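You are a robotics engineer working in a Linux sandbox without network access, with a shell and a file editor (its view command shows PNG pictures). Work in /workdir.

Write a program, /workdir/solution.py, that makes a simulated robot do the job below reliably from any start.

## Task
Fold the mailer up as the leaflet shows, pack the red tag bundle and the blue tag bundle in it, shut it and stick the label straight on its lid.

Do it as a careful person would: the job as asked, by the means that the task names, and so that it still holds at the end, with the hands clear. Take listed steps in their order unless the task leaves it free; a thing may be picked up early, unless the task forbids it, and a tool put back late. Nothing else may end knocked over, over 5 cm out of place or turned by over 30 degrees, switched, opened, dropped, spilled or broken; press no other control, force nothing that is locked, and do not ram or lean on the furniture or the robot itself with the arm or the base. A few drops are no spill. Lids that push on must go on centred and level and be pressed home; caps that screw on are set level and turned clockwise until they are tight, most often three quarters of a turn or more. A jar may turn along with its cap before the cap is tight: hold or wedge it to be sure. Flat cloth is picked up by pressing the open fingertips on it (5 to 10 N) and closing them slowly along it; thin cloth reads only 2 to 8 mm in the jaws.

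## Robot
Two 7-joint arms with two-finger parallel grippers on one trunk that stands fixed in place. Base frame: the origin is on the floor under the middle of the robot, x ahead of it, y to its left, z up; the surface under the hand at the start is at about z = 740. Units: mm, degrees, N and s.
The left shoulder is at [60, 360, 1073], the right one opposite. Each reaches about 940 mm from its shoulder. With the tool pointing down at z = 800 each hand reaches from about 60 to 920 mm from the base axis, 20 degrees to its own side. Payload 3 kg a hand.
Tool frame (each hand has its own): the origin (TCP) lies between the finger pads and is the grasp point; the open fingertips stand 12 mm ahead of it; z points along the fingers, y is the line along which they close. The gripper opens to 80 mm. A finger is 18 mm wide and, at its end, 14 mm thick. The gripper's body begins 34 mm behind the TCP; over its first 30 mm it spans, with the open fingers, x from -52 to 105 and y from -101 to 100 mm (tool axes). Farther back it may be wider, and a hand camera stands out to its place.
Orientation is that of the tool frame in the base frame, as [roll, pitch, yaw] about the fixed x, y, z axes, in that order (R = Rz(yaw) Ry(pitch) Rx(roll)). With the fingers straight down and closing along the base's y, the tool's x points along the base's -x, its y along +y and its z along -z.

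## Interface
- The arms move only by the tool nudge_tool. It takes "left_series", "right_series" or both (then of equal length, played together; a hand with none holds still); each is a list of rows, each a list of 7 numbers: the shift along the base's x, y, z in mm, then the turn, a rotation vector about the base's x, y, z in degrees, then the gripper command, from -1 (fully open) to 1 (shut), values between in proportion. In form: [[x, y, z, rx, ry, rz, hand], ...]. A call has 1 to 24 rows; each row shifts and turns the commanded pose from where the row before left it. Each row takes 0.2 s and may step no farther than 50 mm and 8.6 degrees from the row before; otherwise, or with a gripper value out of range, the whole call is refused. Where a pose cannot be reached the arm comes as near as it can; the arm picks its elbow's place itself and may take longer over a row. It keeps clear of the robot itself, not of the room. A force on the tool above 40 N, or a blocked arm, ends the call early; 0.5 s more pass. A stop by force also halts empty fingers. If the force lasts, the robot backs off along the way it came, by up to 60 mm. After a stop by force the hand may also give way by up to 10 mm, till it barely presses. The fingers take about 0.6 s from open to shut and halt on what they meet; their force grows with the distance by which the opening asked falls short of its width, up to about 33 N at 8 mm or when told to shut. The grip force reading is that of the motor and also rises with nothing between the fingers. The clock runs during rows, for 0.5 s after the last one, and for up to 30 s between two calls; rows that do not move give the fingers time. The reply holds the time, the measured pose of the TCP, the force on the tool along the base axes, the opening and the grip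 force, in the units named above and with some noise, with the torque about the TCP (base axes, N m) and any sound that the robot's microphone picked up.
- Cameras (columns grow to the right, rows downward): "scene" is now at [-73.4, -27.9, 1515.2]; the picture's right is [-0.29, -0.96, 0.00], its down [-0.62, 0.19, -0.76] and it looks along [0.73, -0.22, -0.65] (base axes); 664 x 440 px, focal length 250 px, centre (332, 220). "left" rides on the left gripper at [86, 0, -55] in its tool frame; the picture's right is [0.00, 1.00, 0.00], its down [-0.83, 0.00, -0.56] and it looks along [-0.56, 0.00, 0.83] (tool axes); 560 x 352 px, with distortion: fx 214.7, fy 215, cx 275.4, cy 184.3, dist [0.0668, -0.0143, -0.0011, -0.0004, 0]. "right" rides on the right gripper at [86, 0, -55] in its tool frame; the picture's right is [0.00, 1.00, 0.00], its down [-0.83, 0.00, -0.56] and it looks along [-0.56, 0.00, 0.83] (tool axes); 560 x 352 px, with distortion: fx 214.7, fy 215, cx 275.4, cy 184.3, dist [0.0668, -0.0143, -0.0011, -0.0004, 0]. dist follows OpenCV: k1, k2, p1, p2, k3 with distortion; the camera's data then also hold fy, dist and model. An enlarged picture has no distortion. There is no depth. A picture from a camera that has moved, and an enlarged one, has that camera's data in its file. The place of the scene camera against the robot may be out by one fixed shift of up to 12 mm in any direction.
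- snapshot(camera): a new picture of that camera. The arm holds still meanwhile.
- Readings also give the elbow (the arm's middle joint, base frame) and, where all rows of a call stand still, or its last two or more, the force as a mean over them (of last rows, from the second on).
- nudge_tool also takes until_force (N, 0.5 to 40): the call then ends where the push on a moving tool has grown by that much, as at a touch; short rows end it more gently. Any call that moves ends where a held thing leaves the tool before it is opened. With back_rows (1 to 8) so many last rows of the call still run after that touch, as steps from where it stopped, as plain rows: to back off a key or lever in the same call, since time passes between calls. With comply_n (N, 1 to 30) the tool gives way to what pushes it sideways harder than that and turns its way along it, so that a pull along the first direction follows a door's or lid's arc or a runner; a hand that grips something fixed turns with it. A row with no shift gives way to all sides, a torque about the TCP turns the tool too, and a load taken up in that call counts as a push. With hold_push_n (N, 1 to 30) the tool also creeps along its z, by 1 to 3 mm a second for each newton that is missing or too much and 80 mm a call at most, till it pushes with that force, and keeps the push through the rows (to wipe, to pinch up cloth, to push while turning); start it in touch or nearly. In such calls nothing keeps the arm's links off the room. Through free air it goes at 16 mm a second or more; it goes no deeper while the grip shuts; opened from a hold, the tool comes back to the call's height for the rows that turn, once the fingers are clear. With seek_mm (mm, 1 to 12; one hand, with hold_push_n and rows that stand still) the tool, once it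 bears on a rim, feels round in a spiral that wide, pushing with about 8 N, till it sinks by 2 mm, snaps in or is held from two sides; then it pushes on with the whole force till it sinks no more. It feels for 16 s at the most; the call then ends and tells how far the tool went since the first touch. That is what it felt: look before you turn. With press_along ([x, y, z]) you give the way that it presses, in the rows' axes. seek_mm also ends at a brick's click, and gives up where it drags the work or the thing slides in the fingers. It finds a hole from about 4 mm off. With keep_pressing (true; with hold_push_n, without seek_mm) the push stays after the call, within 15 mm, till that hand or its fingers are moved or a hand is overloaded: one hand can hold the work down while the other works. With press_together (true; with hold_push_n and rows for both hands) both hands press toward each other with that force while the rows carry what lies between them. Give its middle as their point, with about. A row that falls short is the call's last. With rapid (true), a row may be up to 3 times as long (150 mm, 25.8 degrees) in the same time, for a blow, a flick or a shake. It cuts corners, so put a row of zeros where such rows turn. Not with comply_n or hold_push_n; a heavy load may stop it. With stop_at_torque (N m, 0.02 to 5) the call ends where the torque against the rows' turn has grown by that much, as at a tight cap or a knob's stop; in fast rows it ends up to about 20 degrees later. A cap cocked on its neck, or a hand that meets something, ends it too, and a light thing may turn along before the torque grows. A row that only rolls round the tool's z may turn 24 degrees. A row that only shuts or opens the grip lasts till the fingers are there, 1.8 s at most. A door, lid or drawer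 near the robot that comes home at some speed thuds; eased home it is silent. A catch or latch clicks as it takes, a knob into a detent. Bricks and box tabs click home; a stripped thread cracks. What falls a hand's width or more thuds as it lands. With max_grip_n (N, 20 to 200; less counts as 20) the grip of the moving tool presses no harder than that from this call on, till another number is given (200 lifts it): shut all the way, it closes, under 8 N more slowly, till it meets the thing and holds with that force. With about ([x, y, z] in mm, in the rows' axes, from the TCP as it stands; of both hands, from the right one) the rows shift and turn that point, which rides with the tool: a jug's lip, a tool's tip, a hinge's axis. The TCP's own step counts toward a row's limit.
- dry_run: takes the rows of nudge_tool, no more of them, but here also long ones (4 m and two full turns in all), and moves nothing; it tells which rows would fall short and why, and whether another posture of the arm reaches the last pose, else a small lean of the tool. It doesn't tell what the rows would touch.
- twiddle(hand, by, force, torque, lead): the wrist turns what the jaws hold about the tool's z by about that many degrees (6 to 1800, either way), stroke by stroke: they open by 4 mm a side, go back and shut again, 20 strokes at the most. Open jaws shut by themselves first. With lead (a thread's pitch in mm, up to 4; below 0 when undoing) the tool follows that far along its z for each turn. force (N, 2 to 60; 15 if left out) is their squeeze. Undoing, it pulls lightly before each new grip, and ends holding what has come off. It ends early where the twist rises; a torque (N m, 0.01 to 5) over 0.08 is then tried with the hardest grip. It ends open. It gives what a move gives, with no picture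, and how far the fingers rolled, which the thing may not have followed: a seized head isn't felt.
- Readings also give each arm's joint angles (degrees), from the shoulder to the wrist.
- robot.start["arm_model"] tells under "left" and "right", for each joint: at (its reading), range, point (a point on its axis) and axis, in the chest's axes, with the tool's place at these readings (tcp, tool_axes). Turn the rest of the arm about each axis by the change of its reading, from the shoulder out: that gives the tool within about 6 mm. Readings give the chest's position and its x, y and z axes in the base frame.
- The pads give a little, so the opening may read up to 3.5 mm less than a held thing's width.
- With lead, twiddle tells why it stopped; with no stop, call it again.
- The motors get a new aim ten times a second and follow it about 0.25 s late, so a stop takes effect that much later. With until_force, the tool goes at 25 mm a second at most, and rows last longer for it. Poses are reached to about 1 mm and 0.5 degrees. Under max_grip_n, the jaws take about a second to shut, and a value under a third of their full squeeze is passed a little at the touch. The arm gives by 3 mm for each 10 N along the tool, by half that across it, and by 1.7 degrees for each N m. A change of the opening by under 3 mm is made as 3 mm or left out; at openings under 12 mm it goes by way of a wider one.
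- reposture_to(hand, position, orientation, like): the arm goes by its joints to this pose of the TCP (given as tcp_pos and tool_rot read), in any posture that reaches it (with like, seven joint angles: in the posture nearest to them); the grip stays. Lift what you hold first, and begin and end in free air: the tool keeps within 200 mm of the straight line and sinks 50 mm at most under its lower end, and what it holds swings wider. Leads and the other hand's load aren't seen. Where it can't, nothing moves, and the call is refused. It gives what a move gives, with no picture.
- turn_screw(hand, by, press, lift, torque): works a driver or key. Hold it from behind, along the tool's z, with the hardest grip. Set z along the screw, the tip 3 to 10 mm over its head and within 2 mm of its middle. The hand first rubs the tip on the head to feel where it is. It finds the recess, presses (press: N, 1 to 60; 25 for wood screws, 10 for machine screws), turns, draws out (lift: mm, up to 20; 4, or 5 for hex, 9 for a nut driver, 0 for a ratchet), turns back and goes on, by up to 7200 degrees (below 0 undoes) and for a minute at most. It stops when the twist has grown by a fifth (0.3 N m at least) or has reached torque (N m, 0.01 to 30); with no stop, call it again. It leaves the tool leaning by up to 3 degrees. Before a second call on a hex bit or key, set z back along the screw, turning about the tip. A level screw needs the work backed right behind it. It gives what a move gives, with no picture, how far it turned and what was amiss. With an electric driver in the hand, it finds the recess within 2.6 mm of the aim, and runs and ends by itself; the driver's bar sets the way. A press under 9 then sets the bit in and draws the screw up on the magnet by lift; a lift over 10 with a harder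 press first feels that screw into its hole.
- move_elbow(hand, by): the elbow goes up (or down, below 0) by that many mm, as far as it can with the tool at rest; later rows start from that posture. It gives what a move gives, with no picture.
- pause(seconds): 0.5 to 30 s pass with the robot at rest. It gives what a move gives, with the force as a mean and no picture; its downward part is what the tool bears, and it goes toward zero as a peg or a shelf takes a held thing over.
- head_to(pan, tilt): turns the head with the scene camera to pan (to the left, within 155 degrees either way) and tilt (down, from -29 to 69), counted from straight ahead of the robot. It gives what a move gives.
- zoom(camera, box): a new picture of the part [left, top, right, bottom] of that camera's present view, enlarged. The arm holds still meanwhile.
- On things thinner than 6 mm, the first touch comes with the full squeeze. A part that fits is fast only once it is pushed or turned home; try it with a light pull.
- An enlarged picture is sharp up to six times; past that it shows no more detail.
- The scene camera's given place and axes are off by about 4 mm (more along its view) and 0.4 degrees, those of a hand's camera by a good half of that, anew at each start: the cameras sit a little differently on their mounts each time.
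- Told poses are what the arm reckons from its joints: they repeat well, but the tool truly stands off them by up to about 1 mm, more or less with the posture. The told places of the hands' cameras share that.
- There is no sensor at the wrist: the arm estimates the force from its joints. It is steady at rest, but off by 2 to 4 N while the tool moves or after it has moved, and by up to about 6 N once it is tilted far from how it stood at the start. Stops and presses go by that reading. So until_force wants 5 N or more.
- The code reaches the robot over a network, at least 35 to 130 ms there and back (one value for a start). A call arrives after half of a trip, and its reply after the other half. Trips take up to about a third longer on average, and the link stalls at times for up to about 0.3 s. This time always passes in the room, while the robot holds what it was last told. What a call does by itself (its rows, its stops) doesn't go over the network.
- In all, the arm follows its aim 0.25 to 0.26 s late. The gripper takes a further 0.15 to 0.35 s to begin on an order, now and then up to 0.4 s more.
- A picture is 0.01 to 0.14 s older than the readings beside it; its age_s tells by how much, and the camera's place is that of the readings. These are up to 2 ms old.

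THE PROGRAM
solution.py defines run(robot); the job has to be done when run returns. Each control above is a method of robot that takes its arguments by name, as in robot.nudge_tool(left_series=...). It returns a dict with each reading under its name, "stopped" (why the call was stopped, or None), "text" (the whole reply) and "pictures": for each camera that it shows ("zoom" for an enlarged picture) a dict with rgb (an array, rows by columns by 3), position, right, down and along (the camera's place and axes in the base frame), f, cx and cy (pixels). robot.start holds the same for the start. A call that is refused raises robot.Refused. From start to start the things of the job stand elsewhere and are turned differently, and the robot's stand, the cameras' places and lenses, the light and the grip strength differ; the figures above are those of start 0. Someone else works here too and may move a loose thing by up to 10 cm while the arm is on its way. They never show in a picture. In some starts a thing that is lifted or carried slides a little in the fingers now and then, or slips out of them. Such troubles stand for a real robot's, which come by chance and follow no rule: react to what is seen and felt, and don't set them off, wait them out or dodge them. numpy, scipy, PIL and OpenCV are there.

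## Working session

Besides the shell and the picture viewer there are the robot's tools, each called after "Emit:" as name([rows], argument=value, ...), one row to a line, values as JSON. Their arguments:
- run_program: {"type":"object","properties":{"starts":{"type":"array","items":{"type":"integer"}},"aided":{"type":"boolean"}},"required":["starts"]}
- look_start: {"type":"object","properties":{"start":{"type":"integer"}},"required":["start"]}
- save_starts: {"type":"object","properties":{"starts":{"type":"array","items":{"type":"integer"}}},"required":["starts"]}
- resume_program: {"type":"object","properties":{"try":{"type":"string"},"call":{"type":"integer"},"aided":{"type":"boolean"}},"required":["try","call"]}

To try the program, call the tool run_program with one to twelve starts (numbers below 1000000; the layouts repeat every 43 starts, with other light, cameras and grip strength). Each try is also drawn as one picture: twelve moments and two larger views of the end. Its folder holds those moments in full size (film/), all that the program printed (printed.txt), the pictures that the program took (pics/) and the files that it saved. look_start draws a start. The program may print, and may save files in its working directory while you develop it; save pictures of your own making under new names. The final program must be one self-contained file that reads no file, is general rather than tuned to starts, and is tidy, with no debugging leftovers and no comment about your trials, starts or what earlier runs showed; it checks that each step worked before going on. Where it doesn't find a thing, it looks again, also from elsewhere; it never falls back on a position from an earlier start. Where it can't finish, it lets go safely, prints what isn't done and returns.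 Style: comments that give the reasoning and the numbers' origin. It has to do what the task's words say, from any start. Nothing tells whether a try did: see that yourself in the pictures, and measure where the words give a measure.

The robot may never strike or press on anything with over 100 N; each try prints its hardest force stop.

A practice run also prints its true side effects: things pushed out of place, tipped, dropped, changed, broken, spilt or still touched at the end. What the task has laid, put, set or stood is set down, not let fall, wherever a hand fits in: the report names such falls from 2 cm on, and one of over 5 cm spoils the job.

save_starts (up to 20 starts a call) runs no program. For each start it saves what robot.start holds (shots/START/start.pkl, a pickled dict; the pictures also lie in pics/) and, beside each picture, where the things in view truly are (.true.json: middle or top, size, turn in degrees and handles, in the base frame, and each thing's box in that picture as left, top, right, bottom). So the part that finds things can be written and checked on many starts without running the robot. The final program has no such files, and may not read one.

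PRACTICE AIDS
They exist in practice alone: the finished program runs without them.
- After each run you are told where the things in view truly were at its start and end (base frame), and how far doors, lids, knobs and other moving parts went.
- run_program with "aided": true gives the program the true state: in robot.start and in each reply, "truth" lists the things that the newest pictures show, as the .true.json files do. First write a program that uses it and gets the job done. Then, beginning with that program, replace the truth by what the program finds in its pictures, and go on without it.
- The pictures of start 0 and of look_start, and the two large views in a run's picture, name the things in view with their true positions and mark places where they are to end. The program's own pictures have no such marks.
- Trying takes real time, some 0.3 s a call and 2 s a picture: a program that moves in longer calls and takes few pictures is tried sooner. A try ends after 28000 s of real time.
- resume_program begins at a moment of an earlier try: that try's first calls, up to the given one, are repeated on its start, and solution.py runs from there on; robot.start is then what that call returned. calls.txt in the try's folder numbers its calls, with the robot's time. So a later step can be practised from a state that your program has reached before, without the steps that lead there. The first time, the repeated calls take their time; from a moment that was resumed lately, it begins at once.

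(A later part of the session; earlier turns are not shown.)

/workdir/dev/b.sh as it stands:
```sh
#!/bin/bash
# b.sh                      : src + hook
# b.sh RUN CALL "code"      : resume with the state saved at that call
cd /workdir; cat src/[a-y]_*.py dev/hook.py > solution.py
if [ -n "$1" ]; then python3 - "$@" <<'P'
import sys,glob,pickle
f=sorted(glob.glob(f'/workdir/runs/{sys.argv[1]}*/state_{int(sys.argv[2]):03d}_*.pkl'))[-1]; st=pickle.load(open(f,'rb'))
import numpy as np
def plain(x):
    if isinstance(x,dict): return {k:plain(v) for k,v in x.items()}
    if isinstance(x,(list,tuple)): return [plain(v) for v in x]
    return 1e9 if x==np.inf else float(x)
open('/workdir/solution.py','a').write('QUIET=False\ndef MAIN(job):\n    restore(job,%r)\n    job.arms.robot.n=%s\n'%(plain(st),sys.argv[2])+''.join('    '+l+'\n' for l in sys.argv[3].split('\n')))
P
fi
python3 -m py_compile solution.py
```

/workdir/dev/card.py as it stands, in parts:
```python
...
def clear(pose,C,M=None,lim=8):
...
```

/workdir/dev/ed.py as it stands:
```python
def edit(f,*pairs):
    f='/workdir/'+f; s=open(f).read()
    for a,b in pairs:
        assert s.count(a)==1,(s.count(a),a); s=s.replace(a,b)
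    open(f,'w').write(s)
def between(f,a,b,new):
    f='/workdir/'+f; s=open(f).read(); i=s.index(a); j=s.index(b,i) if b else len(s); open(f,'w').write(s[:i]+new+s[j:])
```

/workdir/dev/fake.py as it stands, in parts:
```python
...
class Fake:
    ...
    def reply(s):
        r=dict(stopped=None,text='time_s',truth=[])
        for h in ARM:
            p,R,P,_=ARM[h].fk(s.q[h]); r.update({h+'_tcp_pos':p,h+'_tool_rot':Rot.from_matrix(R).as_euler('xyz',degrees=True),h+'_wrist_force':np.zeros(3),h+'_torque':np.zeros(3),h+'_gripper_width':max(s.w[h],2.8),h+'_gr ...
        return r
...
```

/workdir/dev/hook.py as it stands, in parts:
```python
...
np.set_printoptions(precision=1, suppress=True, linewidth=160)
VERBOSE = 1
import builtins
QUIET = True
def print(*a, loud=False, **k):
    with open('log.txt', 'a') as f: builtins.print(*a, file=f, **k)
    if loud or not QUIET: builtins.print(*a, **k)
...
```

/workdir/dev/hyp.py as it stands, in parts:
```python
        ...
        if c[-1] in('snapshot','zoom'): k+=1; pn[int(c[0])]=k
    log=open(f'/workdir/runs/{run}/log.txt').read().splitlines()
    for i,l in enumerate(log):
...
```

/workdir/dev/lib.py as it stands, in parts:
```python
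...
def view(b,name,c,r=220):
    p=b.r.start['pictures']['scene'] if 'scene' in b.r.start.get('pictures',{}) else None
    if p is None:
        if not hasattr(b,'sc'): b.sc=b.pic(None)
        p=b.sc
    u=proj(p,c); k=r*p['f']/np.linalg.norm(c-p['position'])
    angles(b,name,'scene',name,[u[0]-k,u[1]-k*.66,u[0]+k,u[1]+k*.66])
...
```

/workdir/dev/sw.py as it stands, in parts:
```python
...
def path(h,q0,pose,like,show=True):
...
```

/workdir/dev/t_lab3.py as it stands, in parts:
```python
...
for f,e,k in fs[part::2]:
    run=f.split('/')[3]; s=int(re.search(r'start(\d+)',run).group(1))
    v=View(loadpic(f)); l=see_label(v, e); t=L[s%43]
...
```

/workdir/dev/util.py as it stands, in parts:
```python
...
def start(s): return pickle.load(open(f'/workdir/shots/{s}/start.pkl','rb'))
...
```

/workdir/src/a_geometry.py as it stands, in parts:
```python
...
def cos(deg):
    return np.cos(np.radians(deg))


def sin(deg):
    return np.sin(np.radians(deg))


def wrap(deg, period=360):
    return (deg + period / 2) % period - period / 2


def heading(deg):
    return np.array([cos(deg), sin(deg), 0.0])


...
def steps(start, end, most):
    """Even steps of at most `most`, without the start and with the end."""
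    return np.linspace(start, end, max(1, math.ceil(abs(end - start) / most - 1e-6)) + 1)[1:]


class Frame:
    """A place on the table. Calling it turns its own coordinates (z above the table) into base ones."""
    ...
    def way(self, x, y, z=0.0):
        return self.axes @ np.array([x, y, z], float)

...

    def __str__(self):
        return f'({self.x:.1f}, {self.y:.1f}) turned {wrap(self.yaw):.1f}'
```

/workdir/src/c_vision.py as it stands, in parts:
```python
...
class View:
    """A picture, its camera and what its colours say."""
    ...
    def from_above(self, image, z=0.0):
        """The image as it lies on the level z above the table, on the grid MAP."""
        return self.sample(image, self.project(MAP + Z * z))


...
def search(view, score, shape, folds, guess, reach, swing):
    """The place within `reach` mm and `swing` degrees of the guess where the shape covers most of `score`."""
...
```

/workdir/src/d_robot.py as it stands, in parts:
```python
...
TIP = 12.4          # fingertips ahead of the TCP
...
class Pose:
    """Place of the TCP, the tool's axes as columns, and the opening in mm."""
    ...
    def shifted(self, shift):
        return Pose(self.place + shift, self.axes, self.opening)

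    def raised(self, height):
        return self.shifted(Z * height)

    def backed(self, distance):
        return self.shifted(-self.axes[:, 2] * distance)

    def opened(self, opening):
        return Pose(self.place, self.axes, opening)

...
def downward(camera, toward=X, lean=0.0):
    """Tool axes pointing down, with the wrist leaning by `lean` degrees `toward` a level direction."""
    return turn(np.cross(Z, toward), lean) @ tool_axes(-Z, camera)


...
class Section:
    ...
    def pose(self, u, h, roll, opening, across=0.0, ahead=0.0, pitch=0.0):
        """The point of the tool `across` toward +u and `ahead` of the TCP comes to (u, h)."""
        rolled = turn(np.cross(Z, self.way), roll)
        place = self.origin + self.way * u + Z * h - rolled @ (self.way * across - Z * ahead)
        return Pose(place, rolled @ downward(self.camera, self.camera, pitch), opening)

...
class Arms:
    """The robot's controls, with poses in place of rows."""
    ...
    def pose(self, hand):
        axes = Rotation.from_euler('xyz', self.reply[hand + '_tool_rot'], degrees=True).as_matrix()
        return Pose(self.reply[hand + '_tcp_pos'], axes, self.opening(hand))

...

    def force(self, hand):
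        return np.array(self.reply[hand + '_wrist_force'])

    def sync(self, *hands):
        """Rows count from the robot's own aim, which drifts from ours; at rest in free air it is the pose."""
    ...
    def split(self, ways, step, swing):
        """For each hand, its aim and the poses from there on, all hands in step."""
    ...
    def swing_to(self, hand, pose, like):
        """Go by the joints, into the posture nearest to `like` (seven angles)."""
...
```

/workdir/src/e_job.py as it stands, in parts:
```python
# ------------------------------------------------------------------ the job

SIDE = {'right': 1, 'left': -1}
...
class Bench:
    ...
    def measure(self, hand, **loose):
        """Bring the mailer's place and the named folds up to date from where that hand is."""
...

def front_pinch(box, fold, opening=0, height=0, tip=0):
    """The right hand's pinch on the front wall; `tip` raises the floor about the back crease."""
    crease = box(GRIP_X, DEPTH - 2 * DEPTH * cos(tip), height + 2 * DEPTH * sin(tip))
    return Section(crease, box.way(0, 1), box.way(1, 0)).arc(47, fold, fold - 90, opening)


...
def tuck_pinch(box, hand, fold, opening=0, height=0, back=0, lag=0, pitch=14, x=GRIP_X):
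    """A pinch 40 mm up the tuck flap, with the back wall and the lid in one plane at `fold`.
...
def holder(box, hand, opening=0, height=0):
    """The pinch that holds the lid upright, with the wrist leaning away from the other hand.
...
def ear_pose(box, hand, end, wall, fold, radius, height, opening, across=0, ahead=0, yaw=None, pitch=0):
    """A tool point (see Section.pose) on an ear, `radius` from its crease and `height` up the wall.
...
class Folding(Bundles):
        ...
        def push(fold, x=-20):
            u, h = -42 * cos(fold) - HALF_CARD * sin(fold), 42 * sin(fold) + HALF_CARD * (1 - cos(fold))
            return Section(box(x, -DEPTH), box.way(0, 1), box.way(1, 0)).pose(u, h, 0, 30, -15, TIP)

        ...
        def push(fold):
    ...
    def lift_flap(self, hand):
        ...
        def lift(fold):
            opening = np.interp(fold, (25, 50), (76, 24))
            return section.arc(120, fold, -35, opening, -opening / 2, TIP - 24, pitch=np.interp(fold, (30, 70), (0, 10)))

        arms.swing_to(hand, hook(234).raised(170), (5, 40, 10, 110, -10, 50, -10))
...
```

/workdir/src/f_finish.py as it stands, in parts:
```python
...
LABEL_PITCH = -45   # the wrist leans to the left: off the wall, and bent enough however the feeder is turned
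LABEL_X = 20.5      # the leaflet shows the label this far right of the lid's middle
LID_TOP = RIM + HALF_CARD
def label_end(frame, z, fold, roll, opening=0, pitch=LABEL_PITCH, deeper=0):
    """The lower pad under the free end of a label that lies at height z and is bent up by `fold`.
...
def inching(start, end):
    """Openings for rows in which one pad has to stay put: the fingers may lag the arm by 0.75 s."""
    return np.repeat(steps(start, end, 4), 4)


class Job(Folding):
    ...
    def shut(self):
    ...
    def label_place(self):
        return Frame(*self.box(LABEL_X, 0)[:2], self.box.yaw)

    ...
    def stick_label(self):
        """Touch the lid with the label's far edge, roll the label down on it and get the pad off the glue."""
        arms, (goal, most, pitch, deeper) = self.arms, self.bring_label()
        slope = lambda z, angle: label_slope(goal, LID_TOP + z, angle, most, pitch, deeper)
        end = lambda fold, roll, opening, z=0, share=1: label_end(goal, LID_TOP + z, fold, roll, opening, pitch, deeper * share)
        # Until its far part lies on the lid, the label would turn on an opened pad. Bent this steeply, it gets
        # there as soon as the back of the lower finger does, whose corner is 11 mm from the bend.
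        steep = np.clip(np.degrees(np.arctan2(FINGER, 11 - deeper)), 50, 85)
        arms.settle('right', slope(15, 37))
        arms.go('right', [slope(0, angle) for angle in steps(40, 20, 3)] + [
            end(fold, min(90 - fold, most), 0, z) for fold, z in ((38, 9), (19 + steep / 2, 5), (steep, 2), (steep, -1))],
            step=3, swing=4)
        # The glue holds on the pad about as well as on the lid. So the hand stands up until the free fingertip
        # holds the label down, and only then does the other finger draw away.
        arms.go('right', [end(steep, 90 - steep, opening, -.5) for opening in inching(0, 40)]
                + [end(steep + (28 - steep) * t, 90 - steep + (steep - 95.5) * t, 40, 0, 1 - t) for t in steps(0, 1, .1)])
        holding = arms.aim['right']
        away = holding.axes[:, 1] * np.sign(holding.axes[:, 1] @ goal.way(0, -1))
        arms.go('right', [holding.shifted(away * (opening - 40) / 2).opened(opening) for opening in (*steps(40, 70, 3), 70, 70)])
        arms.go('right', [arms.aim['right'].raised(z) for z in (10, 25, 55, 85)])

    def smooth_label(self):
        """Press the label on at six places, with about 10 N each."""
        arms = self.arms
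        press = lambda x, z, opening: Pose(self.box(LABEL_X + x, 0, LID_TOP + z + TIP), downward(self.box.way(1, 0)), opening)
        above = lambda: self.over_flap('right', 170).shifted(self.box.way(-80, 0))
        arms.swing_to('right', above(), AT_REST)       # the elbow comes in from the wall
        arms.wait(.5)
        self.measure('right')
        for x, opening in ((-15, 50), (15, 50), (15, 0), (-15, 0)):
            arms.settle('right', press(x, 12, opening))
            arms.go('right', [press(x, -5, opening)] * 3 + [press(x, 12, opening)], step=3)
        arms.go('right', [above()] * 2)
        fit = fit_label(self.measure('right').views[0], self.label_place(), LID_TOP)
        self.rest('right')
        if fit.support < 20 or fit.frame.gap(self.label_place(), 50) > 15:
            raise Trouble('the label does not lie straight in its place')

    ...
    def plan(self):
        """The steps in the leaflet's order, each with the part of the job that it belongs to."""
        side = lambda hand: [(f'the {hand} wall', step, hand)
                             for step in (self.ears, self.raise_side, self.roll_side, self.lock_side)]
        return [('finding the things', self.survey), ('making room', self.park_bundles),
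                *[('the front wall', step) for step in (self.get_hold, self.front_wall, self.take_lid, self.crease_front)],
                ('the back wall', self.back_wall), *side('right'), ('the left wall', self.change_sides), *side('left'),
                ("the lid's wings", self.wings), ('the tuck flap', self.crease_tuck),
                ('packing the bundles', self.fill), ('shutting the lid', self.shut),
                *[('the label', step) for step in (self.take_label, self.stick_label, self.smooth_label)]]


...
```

Emit:
resume_program(try="runs/214_start178", call=375, aided=true)

```text
start 178: the program ran to its end; ended at 789 s after 21 calls; force stops 0; side effects: order label is still touched; picture: runs/215_start178/film.png
truly, at the start (base frame, mm): mailer middle [514.0, -87.0, 741.0], turned 114.0 degrees; red tag bundle middle [412.0, 218.0, 748.0], turned 177.0 degrees; mailer inside top [510.0, -89.0, 743.0], turned 114.0 degrees; blue tag bundle middle [592.0, 102.0, 748.0], turned 129.0 degrees; label middle [405.0, -515.0, 815.0], turned -73.0 degrees; label feeder middle [444.0, -503.0, 777.0], turned -73.0 degrees; mailer right front ear middle [544.0, 45.0, 741.0], turned to -0.0 degrees (shut 90.0, open 0.0); mailer left back ear middle [485.0, -219.0, 741.0], turned to 0.0 degrees (shut 90.0, open 0.0); mailer left lid wing middle [405.0, -243.0, 741.0], turned to 0.0 degrees (shut 90.0, open 0.0); mailer right inner wall middle [440.0, 77.0, 741.0], turned to 0.0 degrees (shut 90.0, open 0.0); mailer left inner wall middle [588.0, -251.0, 741.0], turned to 0.0 degrees (shut 90.0, open 0.0); mailer right wall top middle [453.0, 49.0, 741.0], turned to 0.0 degrees (shut 90.0, open 0.0); mailer right outer wall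 middle [466.0, 20.0, 741.0], turned to -0.0 degrees (shut 90.0, open 0.0); mailer left wall top middle [575.0, -223.0, 741.0], turned to 0.0 degrees (shut 90.0, open 0.0); mailer left outer wall middle [562.0, -194.0, 741.0], turned to -0.0 degrees (shut 90.0, open 0.0); mailer front wall middle [589.0, -53.0, 741.0], turned to 0.0 degrees (shut 90.0, open 0.0)
truly, at the end (base frame, mm): mailer middle [528.0, -52.0, 741.0], turned -110.0 degrees; red tag bundle middle [522.0, -83.0, 751.0], turned 159.0 degrees; mailer inside top [532.0, -54.0, 743.0], turned -110.0 degrees; blue tag bundle middle [543.0, -26.0, 751.0], turned 160.0 degrees; label middle [395.0, -518.0, 873.0], turned -73.0 degrees; label feeder middle [444.0, -503.0, 777.0], turned -73.0 degrees; stripper plate middle [490.0, 475.0, 756.0], turned 0.0 degrees; stop pin middle [570.0, 570.0, 788.0], turned -90.0 degrees; head plate middle [490.0, 397.0, 758.0], turned 0.0 degrees; plate rest middle [490.0, 436.0, 746.0], turned -90.0 degrees; punch block middle [525.0, 570.0, 762.0], turned -90.0 degrees; stop pin middle [615.0, 570.0, 788.0], turned -90.0 degrees; punch base middle [526.0, 775.0, 801.0], turned -90.0 degrees; mailer right wall top middle [499.0, -132.0, 799.0], turned to 88.5 degrees (shut 90.0, open 0.0); mailer right outer wall middle [498.0, -136.0, 770.0], turned to 89.5 degrees (shut 90.0, open 0.0); mailer right back ear middle [527.0, -143.0, 768.0], turned to 89.5 degrees (shut 90.0, open 0.0)
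truly, parts that move: mailer right front ear turns from 90 (shut) to 0 (open) degrees: -0 at the start, -71.8 to 153.3 on the way, 89.5 at the end; mailer left back ear turns from 90 (shut) to 0 (open) degrees: 0 at the start, -1.1 to 129.8 on the way, 89.5 at the end; mailer left lid wing turns from 90 (shut) to 0 (open) degrees: 0 at the start, -1.2 to 156.5 on the way, 88.9 at the end; mailer right inner wall turns from 90 (shut) to 0 (open) degrees: 0 at the start, -1.8 to 99.6 on the way, 90.8 at the end; mailer left inner wall turns from 90 (shut) to 0 (open) degrees: 0 at the start, -1.8 to 99.7 on the way, 88.7 at the end; mailer right wall top turns from 90 (shut) to 0 (open) degrees: 0 at the start, -2.2 to 98.5 on the way, 88.5 at the end; mailer right outer wall turns from 90 (shut) to 0 (open) degrees: -0 at the start, -5.2 to 90.4 on the way, 89.5 at the end; mailer left wall top turns from 90 (shut) to 0 (open) degrees: 0 at the start, -2.2 to 99.4 on the way, 90.6 at the end
rep [  0.2 -41.2 139.1] e [-104. -156. -151.] F [-0.1 -1.2  0.3] T [0.05, -0.1, -0.11] w80 [-76, -19, 59, 168, -154, 25, 45]
nud [ -1.  -41.2  83.8] e [ -0.   1. -55.] F [-1.5 -0.8 -1.2] T [-0.13, -0.23, -0.03] w60 [-85, 5, 61, 169, -152, 46, 29]
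 [  0.7 -17.   98. ] e  F [-3.6 -1.3 -0.3] T [-0.06, -0.24, -0.12] w60 [-86, 2, 65, 166, -147, 41, 28]
 [  0.7  -3.3 115.6] e  F [-2.  -0.1 -0.1] T [-0.1, -0.16, -0.16] w60 [-84, -4, 66, 164, -145, 35, 30]
 [  0.1  -7.  113.4] e  F [-2.2  0.1  0. ] T [-0.04, -0.12, -0.17] w52 [-84, -4, 65, 164, -145, 36, 31]
 [  0.5 -10.1 111.2] e  F [-1.2  0.4  1.7] T [0.04, -0.01, -0.2] w44 [-84, -3, 65, 165, -146, 36, 31]
 [  0.2 -14.2 109.3] e  F [-0.3  0.4  2.8] T [0.07, 0.11, -0.26] w36 [-84, -3, 65, 165, -147, 37, 31]
 [  0.3 -17.9 107.3] e  F [-0.1 -1.8  2.6] T [0.24, 0.09, -0.17] w28 [-84, -3, 64, 166, -148, 37, 31]
 [  0.4 -20.6 105.1] e  F [-0.1 -0.9  1.4] T [0.12, 0.01, -0.26] w20 [-84, -2, 64, 166, -148, 38, 31]
 [  0.7 -24.4 103.2] e  F [-0.4 -1.6  1. ] T [0.1, -0.01, -0.23] w12 [-84, -2, 64, 166, -149, 39, 32]
 [  0.1 -27.7 101. ] e  F [-0.1  0.6 -1.2] T [-0.16, -0.16, -0.35] w4 [-84, -2, 64, 167, -149, 39, 32]
 [  0.4 -30.2  99.9] e  F [ 0.2  0.8 -0.9] T [-0.16, -0.08, -0.32] w0 [-85, -1, 63, 167, -150, 40, 32]
 [  0.  -25.5 127.5] e  F [-2.3 -0.6 -0.3] T [-0.2, -0.19, -0.07] w0 [-81, -13, 64, 166, -150, 29, 40]
 [  0.3 -13.  140.8] e  F [-1.3  0.4 -0.8] T [-0.28, -0.14, -0.17] w0 [-79, -16, 63, 164, -149, 25, 40]
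nud [  0.  -28.5 165.9] e [-15.  -5.  25.] F [ 0.4 -0.6  2.3] T [-0.07, 0.14, -0.24] w0 [-72, -24, 55, 165, -154, 18, 47]
```

```bash
cd /workdir; cat src/[a-y]_*.py | awk 'length>120' | wc -l; cat src/[a-y]_*.py | awk '{print length}' | sort -n | tail -1; for f in src/*.py; do echo "== $f"; head -2 $f | cut -c1-60; tail -2 $f | cut -c1-60; done; python3 -c "import pyflakes" ; python3 -c "import pycodestyle"
```

```text
24
130
== src/a_geometry.py
import contextlib
import math


== src/b_card.py
# ----------------------------------------------------------
# Own axes: origin in the middle of the floor panel, x to th


== src/c_vision.py
# ----------------------------------------------------------



== src/d_robot.py
# ----------------------------------------------------------



== src/e_job.py
# ----------------------------------------------------------

            self.wing(hand, self.folds[hand + ' wing'] - 20,
        raise Trouble("the lid's wings do not stay turned in
== src/f_finish.py
def lid_lines(lid, tuck):
    """(y, z) of the tuck flap's crease and the directions o
            print(f"Stopped: {trouble}. Not done: {', '.join
            returnTraceback (most recent call last):
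  File "<string>", line 1, in <module>
    import pyflakes
ModuleNotFoundError: No module named 'pyflakes'
Traceback (most recent call last):
  File "<string>", line 1, in <module>
    import pycodestyle
ModuleNotFoundError: No module named 'pycodestyle'
```

```bash
cd /workdir; grep -n '.\{121,\}' src/*.py | cut -c1-175
```

```text
src/c_vision.py:43:        return View({**self.data, **axes, 'position': new.place + rotation @ (self.data['position'] - old.place)}, self.mount)
src/c_vision.py:68:            rim = np.concatenate([np.linspace(a, b, 4, endpoint=False) for a, b in zip(polygon, np.roll(polygon, -1, 0))])
src/c_vision.py:218:    labels, count = ndimage.label(ndimage.binary_opening((view.from_above(view.paper) > .5) & before_robot, np.ones((3, 3))))
src/e_job.py:388:            twist, aside = (0, {'left': 105 * Y + 10 * Z, 'right': 105 * Y}) if alone else (twist, dict.fromkeys(HANDS, 0))
src/e_job.py:391:                return {hand: [Pose(middle + way * t - SIDE[hand] * 105 * heading(90 + twist * (t - .5)) + aside[hand] + Z * z,
src/e_job.py:392:                                    downward(-SIDE[hand] * Y, -SIDE[hand] * Y, lean[hand]), 0) for t in shares] for hand in HANDS}
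src/e_job.py:504:        arms.swing_to('left', tuck_pinch(self.box, 'left', 24, back=60, lag=-15).raised(120), (10, 40, 0, 110, 60, 90, -60))
src/e_job.py:544:        arms.go('right', [front_pinch(goal, 86)] + [front_pinch(goal, 86, 40)] * 3 + [front_pinch(goal, 86, 40).backed(45)])
src/e_job.py:582:            return ear_pose(box, hand, 1, 88, fold, by((0, 90, 130), (42, 43, 42)), by((0, 20, 45), (24, 32, 36)), opening,
src/e_job.py:597:        arms.go(hand, [pinch(-15, 76, 120), pinch(-15, 76)])     # turned like this, the hand comes down clear of the wing
src/e_job.py:604:            corner = ear_pose(box, hand, -1, 90, fold, np.interp(fold, (90, 120), (26, 38)), height, 24, 12 - HALF_CARD, yaw=90)
src/e_job.py:638:            return section.arc(120, fold, -35, opening, -opening / 2, TIP - 24, pitch=np.interp(fold, (30, 70), (0, 10)))
src/e_job.py:679:            return section.pose(radius * sin(fold) - HALF_CARD * cos(fold), RIM + radius * cos(fold) + HALF_CARD * sin(fold),
src/e_job.py:680:                                np.interp(fold, (0, 80), (-30, 0)), 50, back, TIP, pitch=np.interp(fold, (40, 90), (8, 4)))
src/e_job.py:716:        self.arms.go(hand, [held] * 3 + [held.backed(50), held.backed(50).shifted(self.box.way(150 * SIDE[hand], 0, 20))])
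src/e_job.py:740:                    arms.go(hand, [at] + [at.opened(0)] * 5 + [at.opened(0).raised(-2)] * 2 + [holder(self.box, hand, height=-1)])
src/e_job.py:769:        before = lambda fold: push(fold, np.interp(fold, (0, 70), (20, 48)), np.interp(fold, (-15, 0, 90), (45, 43, 47)))
src/f_finish.py:188:            goal, pitch, deeper = Frame(*self.label_place()(x, 0)[:2], self.box.yaw), LABEL_PITCH - wrap(held.yaw), y + 42.5
src/f_finish.py:202:        end = lambda fold, roll, opening, z=0, share=1: label_end(goal, LID_TOP + z, fold, roll, opening, pitch, deeper * share)
src/f_finish.py:208:            end(fold, min(90 - fold, most), 0, z) for fold, z in ((38, 9), (19 + steep / 2, 5), (steep, 2), (steep, -1))],
src/f_finish.py:213:                + [end(steep + (28 - steep) * t, 90 - steep + (steep - 95.5) * t, 40, 0, 1 - t) for t in steps(0, 1, .1)])
src/f_finish.py:216:        arms.go('right', [holding.shifted(away * (opening - 40) / 2).opened(opening) for opening in (*steps(40, 70, 3), 70, 70)])
src/f_finish.py:222:        press = lambda x, z, opening: Pose(self.box(LABEL_X + x, 0, LID_TOP + z + TIP), downward(self.box.way(1, 0)), opening)
src/f_finish.py:255:                *[('the front wall', step) for step in (self.get_hold, self.front_wall, self.take_lid, self.crease_front)],
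```

```bash
cd /workdir; cp -r src dev/src_before_tidy; python3 - <<'P'
exec(open('dev/ed.py').read())
edit('src/a_geometry.py',('import contextlib\n','''"""Fold a die-cut mailer, pack two tag bundles in it, shut it and stick the label on its lid.

The order is the leaflet's: front and back wall, on each side the ears and the double wall over them, the lid's
wings, the bundles, the lid with its tuck flap, the label.

Things are found by colour and measured by laying their known outline on the picture; for the mailer that outline
follows its folds, so the same fit also tells whether a fold has held. Whatever is about to be touched is looked at
again from close by, since it may have been moved. Units are mm, degrees, N and s.
"""
import contextlib
'''))
edit('src/c_vision.py',
('''        return View({**self.data, **axes, 'position': new.place + rotation @ (self.data['position'] - old.place)}, self.mount)
''','''        place = new.place + rotation @ (self.data['position'] - old.place)
        return View({**self.data, **axes, 'position': place}, self.mount)
'''),
('''            rim = np.concatenate([np.linspace(a, b, 4, endpoint=False) for a, b in zip(polygon, np.roll(polygon, -1, 0))])
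''','''            sides = zip(polygon, np.roll(polygon, -1, 0))
            rim = np.concatenate([np.linspace(a, b, 4, endpoint=False) for a, b in sides])      # the lens bends them
'''),
('''    labels, count = ndimage.label(ndimage.binary_opening((view.from_above(view.paper) > .5) & before_robot, np.ones((3, 3))))
''','''    white = (view.from_above(view.paper) > .5) & before_robot
    labels, count = ndimage.label(ndimage.binary_opening(white, np.ones((3, 3))))
'''))
edit('src/e_job.py',
('''            twist, aside = (0, {'left': 105 * Y + 10 * Z, 'right': 105 * Y}) if alone else (twist, dict.fromkeys(HANDS, 0))

            def hands(shares, z):
                return {hand: [Pose(middle + way * t - SIDE[hand] * 105 * heading(90 + twist * (t - .5)) + aside[hand] + Z * z,
                                    downward(-SIDE[hand] * Y, -SIDE[hand] * Y, lean[hand]), 0) for t in shares] for hand in HANDS}
''','''            aside = {'left': 105 * Y + 10 * Z, 'right': 105 * Y} if alone else dict.fromkeys(HANDS, 0)
            twist *= not alone

            def pressing(hand, share, z):
                spot = middle + way * share - SIDE[hand] * 105 * heading(90 + twist * (share - .5)) + aside[hand]
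                return Pose(spot + Z * z, downward(-SIDE[hand] * Y, -SIDE[hand] * Y, lean[hand]), 0)

            hands = lambda shares, z: {hand: [pressing(hand, share, z) for share in shares] for hand in HANDS}
'''),
('''        arms.swing_to('left', tuck_pinch(self.box, 'left', 24, back=60, lag=-15).raised(120), (10, 40, 0, 110, 60, 90, -60))
''','''        behind = tuck_pinch(self.box, 'left', 24, back=60, lag=-15)
        arms.swing_to('left', behind.raised(120), (10, 40, 0, 110, 60, 90, -60))
'''),
('''        arms.go('right', [front_pinch(goal, 86)] + [front_pinch(goal, 86, 40)] * 3 + [front_pinch(goal, 86, 40).backed(45)])
''','''        opened = front_pinch(goal, 86, 40)
        arms.go('right', [opened.opened(0)] + [opened] * 3 + [opened.backed(45)])
'''),
('''            return ear_pose(box, hand, 1, 88, fold, by((0, 90, 130), (42, 43, 42)), by((0, 20, 45), (24, 32, 36)), opening,
                            opening / 2''','''            radius, height = by((0, 90, 130), (42, 43, 42)), by((0, 20, 45), (24, 32, 36))
            return ear_pose(box, hand, 1, 88, fold, radius, height, opening,
                            opening / 2'''),
('''        arms.go(hand, [pinch(-15, 76, 120), pinch(-15, 76)])     # turned like this, the hand comes down clear of the wing
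''','''        arms.go(hand, [pinch(-15, 76, 120), pinch(-15, 76)])     # turned like this, it comes down clear of the wing
'''),
('''            corner = ear_pose(box, hand, -1, 90, fold, np.interp(fold, (90, 120), (26, 38)), height, 24, 12 - HALF_CARD, yaw=90)
''','''            radius = np.interp(fold, (90, 120), (26, 38))
            corner = ear_pose(box, hand, -1, 90, fold, radius, height, 24, 12 - HALF_CARD, yaw=90)
'''),
('''            opening = np.interp(fold, (25, 50), (76, 24))
            return section.arc(120, fold, -35, opening, -opening / 2, TIP - 24, pitch=np.interp(fold, (30, 70), (0, 10)))
''','''            opening, pitch = np.interp(fold, (25, 50), (76, 24)), np.interp(fold, (30, 70), (0, 10))
            return section.arc(120, fold, -35, opening, -opening / 2, TIP - 24, pitch)
'''),
('''            return section.pose(radius * sin(fold) - HALF_CARD * cos(fold), RIM + radius * cos(fold) + HALF_CARD * sin(fold),
                                np.interp(fold, (0, 80), (-30, 0)), 50, back, TIP, pitch=np.interp(fold, (40, 90), (8, 4)))
''','''            u, h = radius * sin(fold) - HALF_CARD * cos(fold), RIM + radius * cos(fold) + HALF_CARD * sin(fold)
            roll, pitch = np.interp(fold, (0, 80), (-30, 0)), np.interp(fold, (40, 90), (8, 4))
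            return section.pose(u, h, roll, 50, back, TIP, pitch)
'''),
('''        self.arms.go(hand, [held] * 3 + [held.backed(50), held.backed(50).shifted(self.box.way(150 * SIDE[hand], 0, 20))])
''','''        clear = held.backed(50)
        self.arms.go(hand, [held] * 3 + [clear, clear.shifted(self.box.way(150 * SIDE[hand], 0, 20))])
'''),
('''                    arms.go(hand, [at] + [at.opened(0)] * 5 + [at.opened(0).raised(-2)] * 2 + [holder(self.box, hand, height=-1)])
''','''                    shut = at.opened(0)
                    arms.go(hand, [at] + [shut] * 5 + [shut.raised(-2)] * 2 + [holder(self.box, hand, height=-1)])
'''),
('''        before = lambda fold: push(fold, np.interp(fold, (0, 70), (20, 48)), np.interp(fold, (-15, 0, 90), (45, 43, 47)))
''','''        before = lambda fold: push(fold, np.interp(fold, (0, 70), (20, 48)),
                                   np.interp(fold, (-15, 0, 90), (45, 43, 47)))
'''))
edit('src/f_finish.py',
('''            goal, pitch, deeper = Frame(*self.label_place()(x, 0)[:2], self.box.yaw), LABEL_PITCH - wrap(held.yaw), y + 42.5
''','''            goal = Frame(*self.label_place()(x, 0)[:2], self.box.yaw)
            pitch, deeper = LABEL_PITCH - wrap(held.yaw), y + 42.5
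'''),
('''        end = lambda fold, roll, opening, z=0, share=1: label_end(goal, LID_TOP + z, fold, roll, opening, pitch, deeper * share)
''','''
        def end(fold, roll, opening, z=0, share=1):
            return label_end(goal, LID_TOP + z, fold, roll, opening, pitch, deeper * share)

'''),
('''        arms.go('right', [slope(0, angle) for angle in steps(40, 20, 3)] + [
            end(fold, min(90 - fold, most), 0, z) for fold, z in ((38, 9), (19 + steep / 2, 5), (steep, 2), (steep, -1))],
            step=3, swing=4)
''','''        bends = ((38, 9), (19 + steep / 2, 5), (steep, 2), (steep, -1))
        arms.go('right', [slope(0, angle) for angle in steps(40, 20, 3)]
                + [end(fold, min(90 - fold, most), 0, z) for fold, z in bends], step=3, swing=4)
'''),
('''        arms.go('right', [end(steep, 90 - steep, opening, -.5) for opening in inching(0, 40)]
                + [end(steep + (28 - steep) * t, 90 - steep + (steep - 95.5) * t, 40, 0, 1 - t) for t in steps(0, 1, .1)])
''','''        rising = lambda t: end(steep + (28 - steep) * t, 90 - steep + (steep - 95.5) * t, 40, 0, 1 - t)
        arms.go('right', [end(steep, 90 - steep, opening, -.5) for opening in inching(0, 40)]
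                + [rising(t) for t in steps(0, 1, .1)])
'''),
('''        arms.go('right', [holding.shifted(away * (opening - 40) / 2).opened(opening) for opening in (*steps(40, 70, 3), 70, 70)])
''','''        arms.go('right', [holding.shifted(away * (opening - 40) / 2).opened(opening)
                          for opening in (*steps(40, 70, 3), 70, 70)])
'''),
('''        press = lambda x, z, opening: Pose(self.box(LABEL_X + x, 0, LID_TOP + z + TIP), downward(self.box.way(1, 0)), opening)
''','''        axes = lambda: downward(self.box.way(1, 0))
        press = lambda x, z, opening: Pose(self.label_place()(x, 0, LID_TOP + z + TIP), axes(), opening)
'''),
('''        return Frame(*self.box(LABEL_X, 0)[:2], self.box.yaw)''','''        return Frame(*self.box(LABEL_X, DEPTH - LID / 2)[:2], self.box.yaw)'''),
('''        return [('finding the things', self.survey), ('making room', self.park_bundles),
                *[('the front wall', step) for step in (self.get_hold, self.front_wall, self.take_lid, self.crease_front)],
''','''        front = (self.get_hold, self.front_wall, self.take_lid, self.crease_front)
        return [('finding the things', self.survey), ('making room', self.park_bundles),
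                *[('the front wall', step) for step in front],
'''),
('def lid_lines(lid, tuck):','''

# ------------------------------------------------------------------ shutting and labelling

def lid_lines(lid, tuck):'''))
edit('src/e_job.py',('def front_pinch(box, fold','''# ------------------------------------------------------------------ folding
# Creasing and pinching poses keep the named point of the finger on the card as it swings about its crease.

def front_pinch(box, fold'''),
('# ------------------------------------------------------------------ the job\n','# ------------------------------------------------------------------ the table and the bundles\n'))
P
cat src/[a-y]_*.py > /tmp/plain.py; python3 -m py_compile /tmp/plain.py; awk 'length>120' /tmp/plain.py | wc -l; grep -n -B3 -A2 '^# -----' /tmp/plain.py | cut -c1-110; python3 - <<'P'
# unused names
import ast,re
s=open('/tmp/plain.py').read(); t=ast.parse(s)
names=[n.name for n in ast.walk(t) if isinstance(n,(ast.FunctionDef,ast.ClassDef))]+[x.id for n in t.body if isinstance(n,ast.Assign) for tt in n.targets for x in ast.walk(tt) if isinstance(x,ast.Name)]
print([n for n in set(names) if len(re.findall(r'\b'+n+r'\b',s))<2])
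for f in ast.walk(t):
    if isinstance(f,ast.FunctionDef):
        st={x.id for x in ast.walk(f) if isinstance(x,ast.Name) and isinstance(x.ctx,ast.Store)}|{a.arg for a in f.args.args}
        ld={x.id for x in ast.walk(f) if isinstance(x,ast.Name) and isinstance(x.ctx,ast.Load)}
        u=st-ld-{'_','self'}
        if u: print(f.name,u)
P
```

```text
0
24-    """A step did not work; the message says what was seen or felt."""
25-
26-
27:# ------------------------------------------------------------------ geometry
28-
29-def cos(deg):
--
83-        return f'({self.x:.1f}, {self.y:.1f}) turned {wrap(self.yaw):.1f}'
84-
85-
86:# ------------------------------------------------------------------ the mailer's shape
87-# Own axes: origin in the middle of the floor panel, x to the right, y toward the lid.
88-# All sizes are measured on top views of the flat blank.
--
183-FEEDER_HEIGHT = 75.0
184-
185-
186:# ------------------------------------------------------------------ seeing
187-
188-class View:
--
467-    return fit if share > .4 and fit.support > 120 and fit.bare < .04 else None
468-
469-
470:# ------------------------------------------------------------------ moving
471-
472-HANDS = ('left', 'right')
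--
712-        return View(self.robot.zoom(camera='scene', box=box)['pictures']['zoom'])
713-
714-
715:# ------------------------------------------------------------------ the table and the bundles
716-
717-SIDE = {'right': 1, 'left': -1}
--
1004-        raise Trouble('the bundles do not get to their places in the box')
1005-
1006-
1007:# ------------------------------------------------------------------ folding
1008-# Creasing and pinching poses keep the named point of the finger on the card as it swings about its creas
1009-
--
1527-        raise Trouble("the lid's wings do not stay turned in")
1528-
1529-
1530:# ------------------------------------------------------------------ shutting and labelling
1531-
1532-def lid_lines(lid, tuck):
['__str__', 'force', '__call__', 'run']
```

```bash
cd /workdir; python3 - <<'P'
exec(open('dev/ed.py').read())
edit('src/a_geometry.py',('''
    def __str__(self):
        return f'({self.x:.1f}, {self.y:.1f}) turned {wrap(self.yaw):.1f}'
''',''))
edit('src/d_robot.py',('''    def force(self, hand):
        return np.array(self.reply[hand + '_wrist_force'])

''',''))
edit('dev/hook.py',('VERBOSE = 1\n','''VERBOSE = 1
Frame.__str__ = lambda self: f'({self.x:.1f}, {self.y:.1f}) turned {wrap(self.yaw):.1f}'
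Arms.force = lambda self, hand: np.array(self.reply[hand + '_wrist_force'])
'''))
edit('src/f_finish.py',('''        axes = lambda: downward(self.box.way(1, 0))
        press = lambda x, z, opening: Pose(self.label_place()(x, 0, LID_TOP + z + TIP), axes(), opening)
''',''),('''        self.measure('right')
        for x, opening in''','''        self.measure('right')
        place = self.label_place()
        press = lambda x, z, opening: Pose(place(x, 0, LID_TOP + z + TIP), downward(place.way(1, 0)), opening)
        for x, opening in'''))
import glob,os,re
last={}
for d in sorted(glob.glob('runs/*_start*')):
    m=re.match(r'runs/(\d+)_start(\d+)',d); r,s=int(m[1]),int(m[2])
    f=d+'/log.txt'
    if os.path.exists(f):
        t=open(f).read()
        if ' survey ' in t.split('\n')[0] or 'survey' in t[:600]:
            last.setdefault(s%43,[]).append('%d%s'%(r,'+' if 'END lid' in t else '-'))
for k in range(43): print(k,*last.get(k,[])[-3:],end=' | ')
print(sorted({int(re.search(r'start(\d+)',d)[1]) for d in glob.glob('runs/*_start*')}))
P
dev/b.sh; df -h /workdir | tail -1
```

```text
0 | 1 110- 137+ 214+ | 2 | 3 153- | 4 | 5 | 6 162- 208- 214+ | 7 | 8 141- 151+ | 9 137+ | 10 | 11 | 12 162- | 13 175- 208+ | 14 153+ | 15 | 16 162+ | 17 153- | 18 151+ | 19 | 20 156- 175+ | 21 | 22 153+ | 23 156- 175+ | 24 208- 214+ | 25 141+ | 26 126- 127+ | 27 127+ 162+ 208+ | 28 | 29 175+ | 30 189- 196+ 196+ | 31 | 32 | 33 141- 151- 156+ | 34 110- 126- 127+ | 35 156- 175- 196+ | 36 196- 208+ 214+ | 37 156- 175+ | 38 | 39 | 40 162- 208+ | 41 141- 151+ | 42 156- 162+ | [0, 1, 3, 6, 8, 9, 12, 14, 16, 17, 18, 20, 22, 23, 25, 26, 27, 29, 30, 33, 34, 35, 37, 40, 41, 42, 49, 52, 56, 63, 66, 72, 73, 78, 79, 80, 135, 142, 153, 156, 165, 169, 173, 178, 196, 208]
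/dev/vda        252G  3.5G   78G   5% /
```

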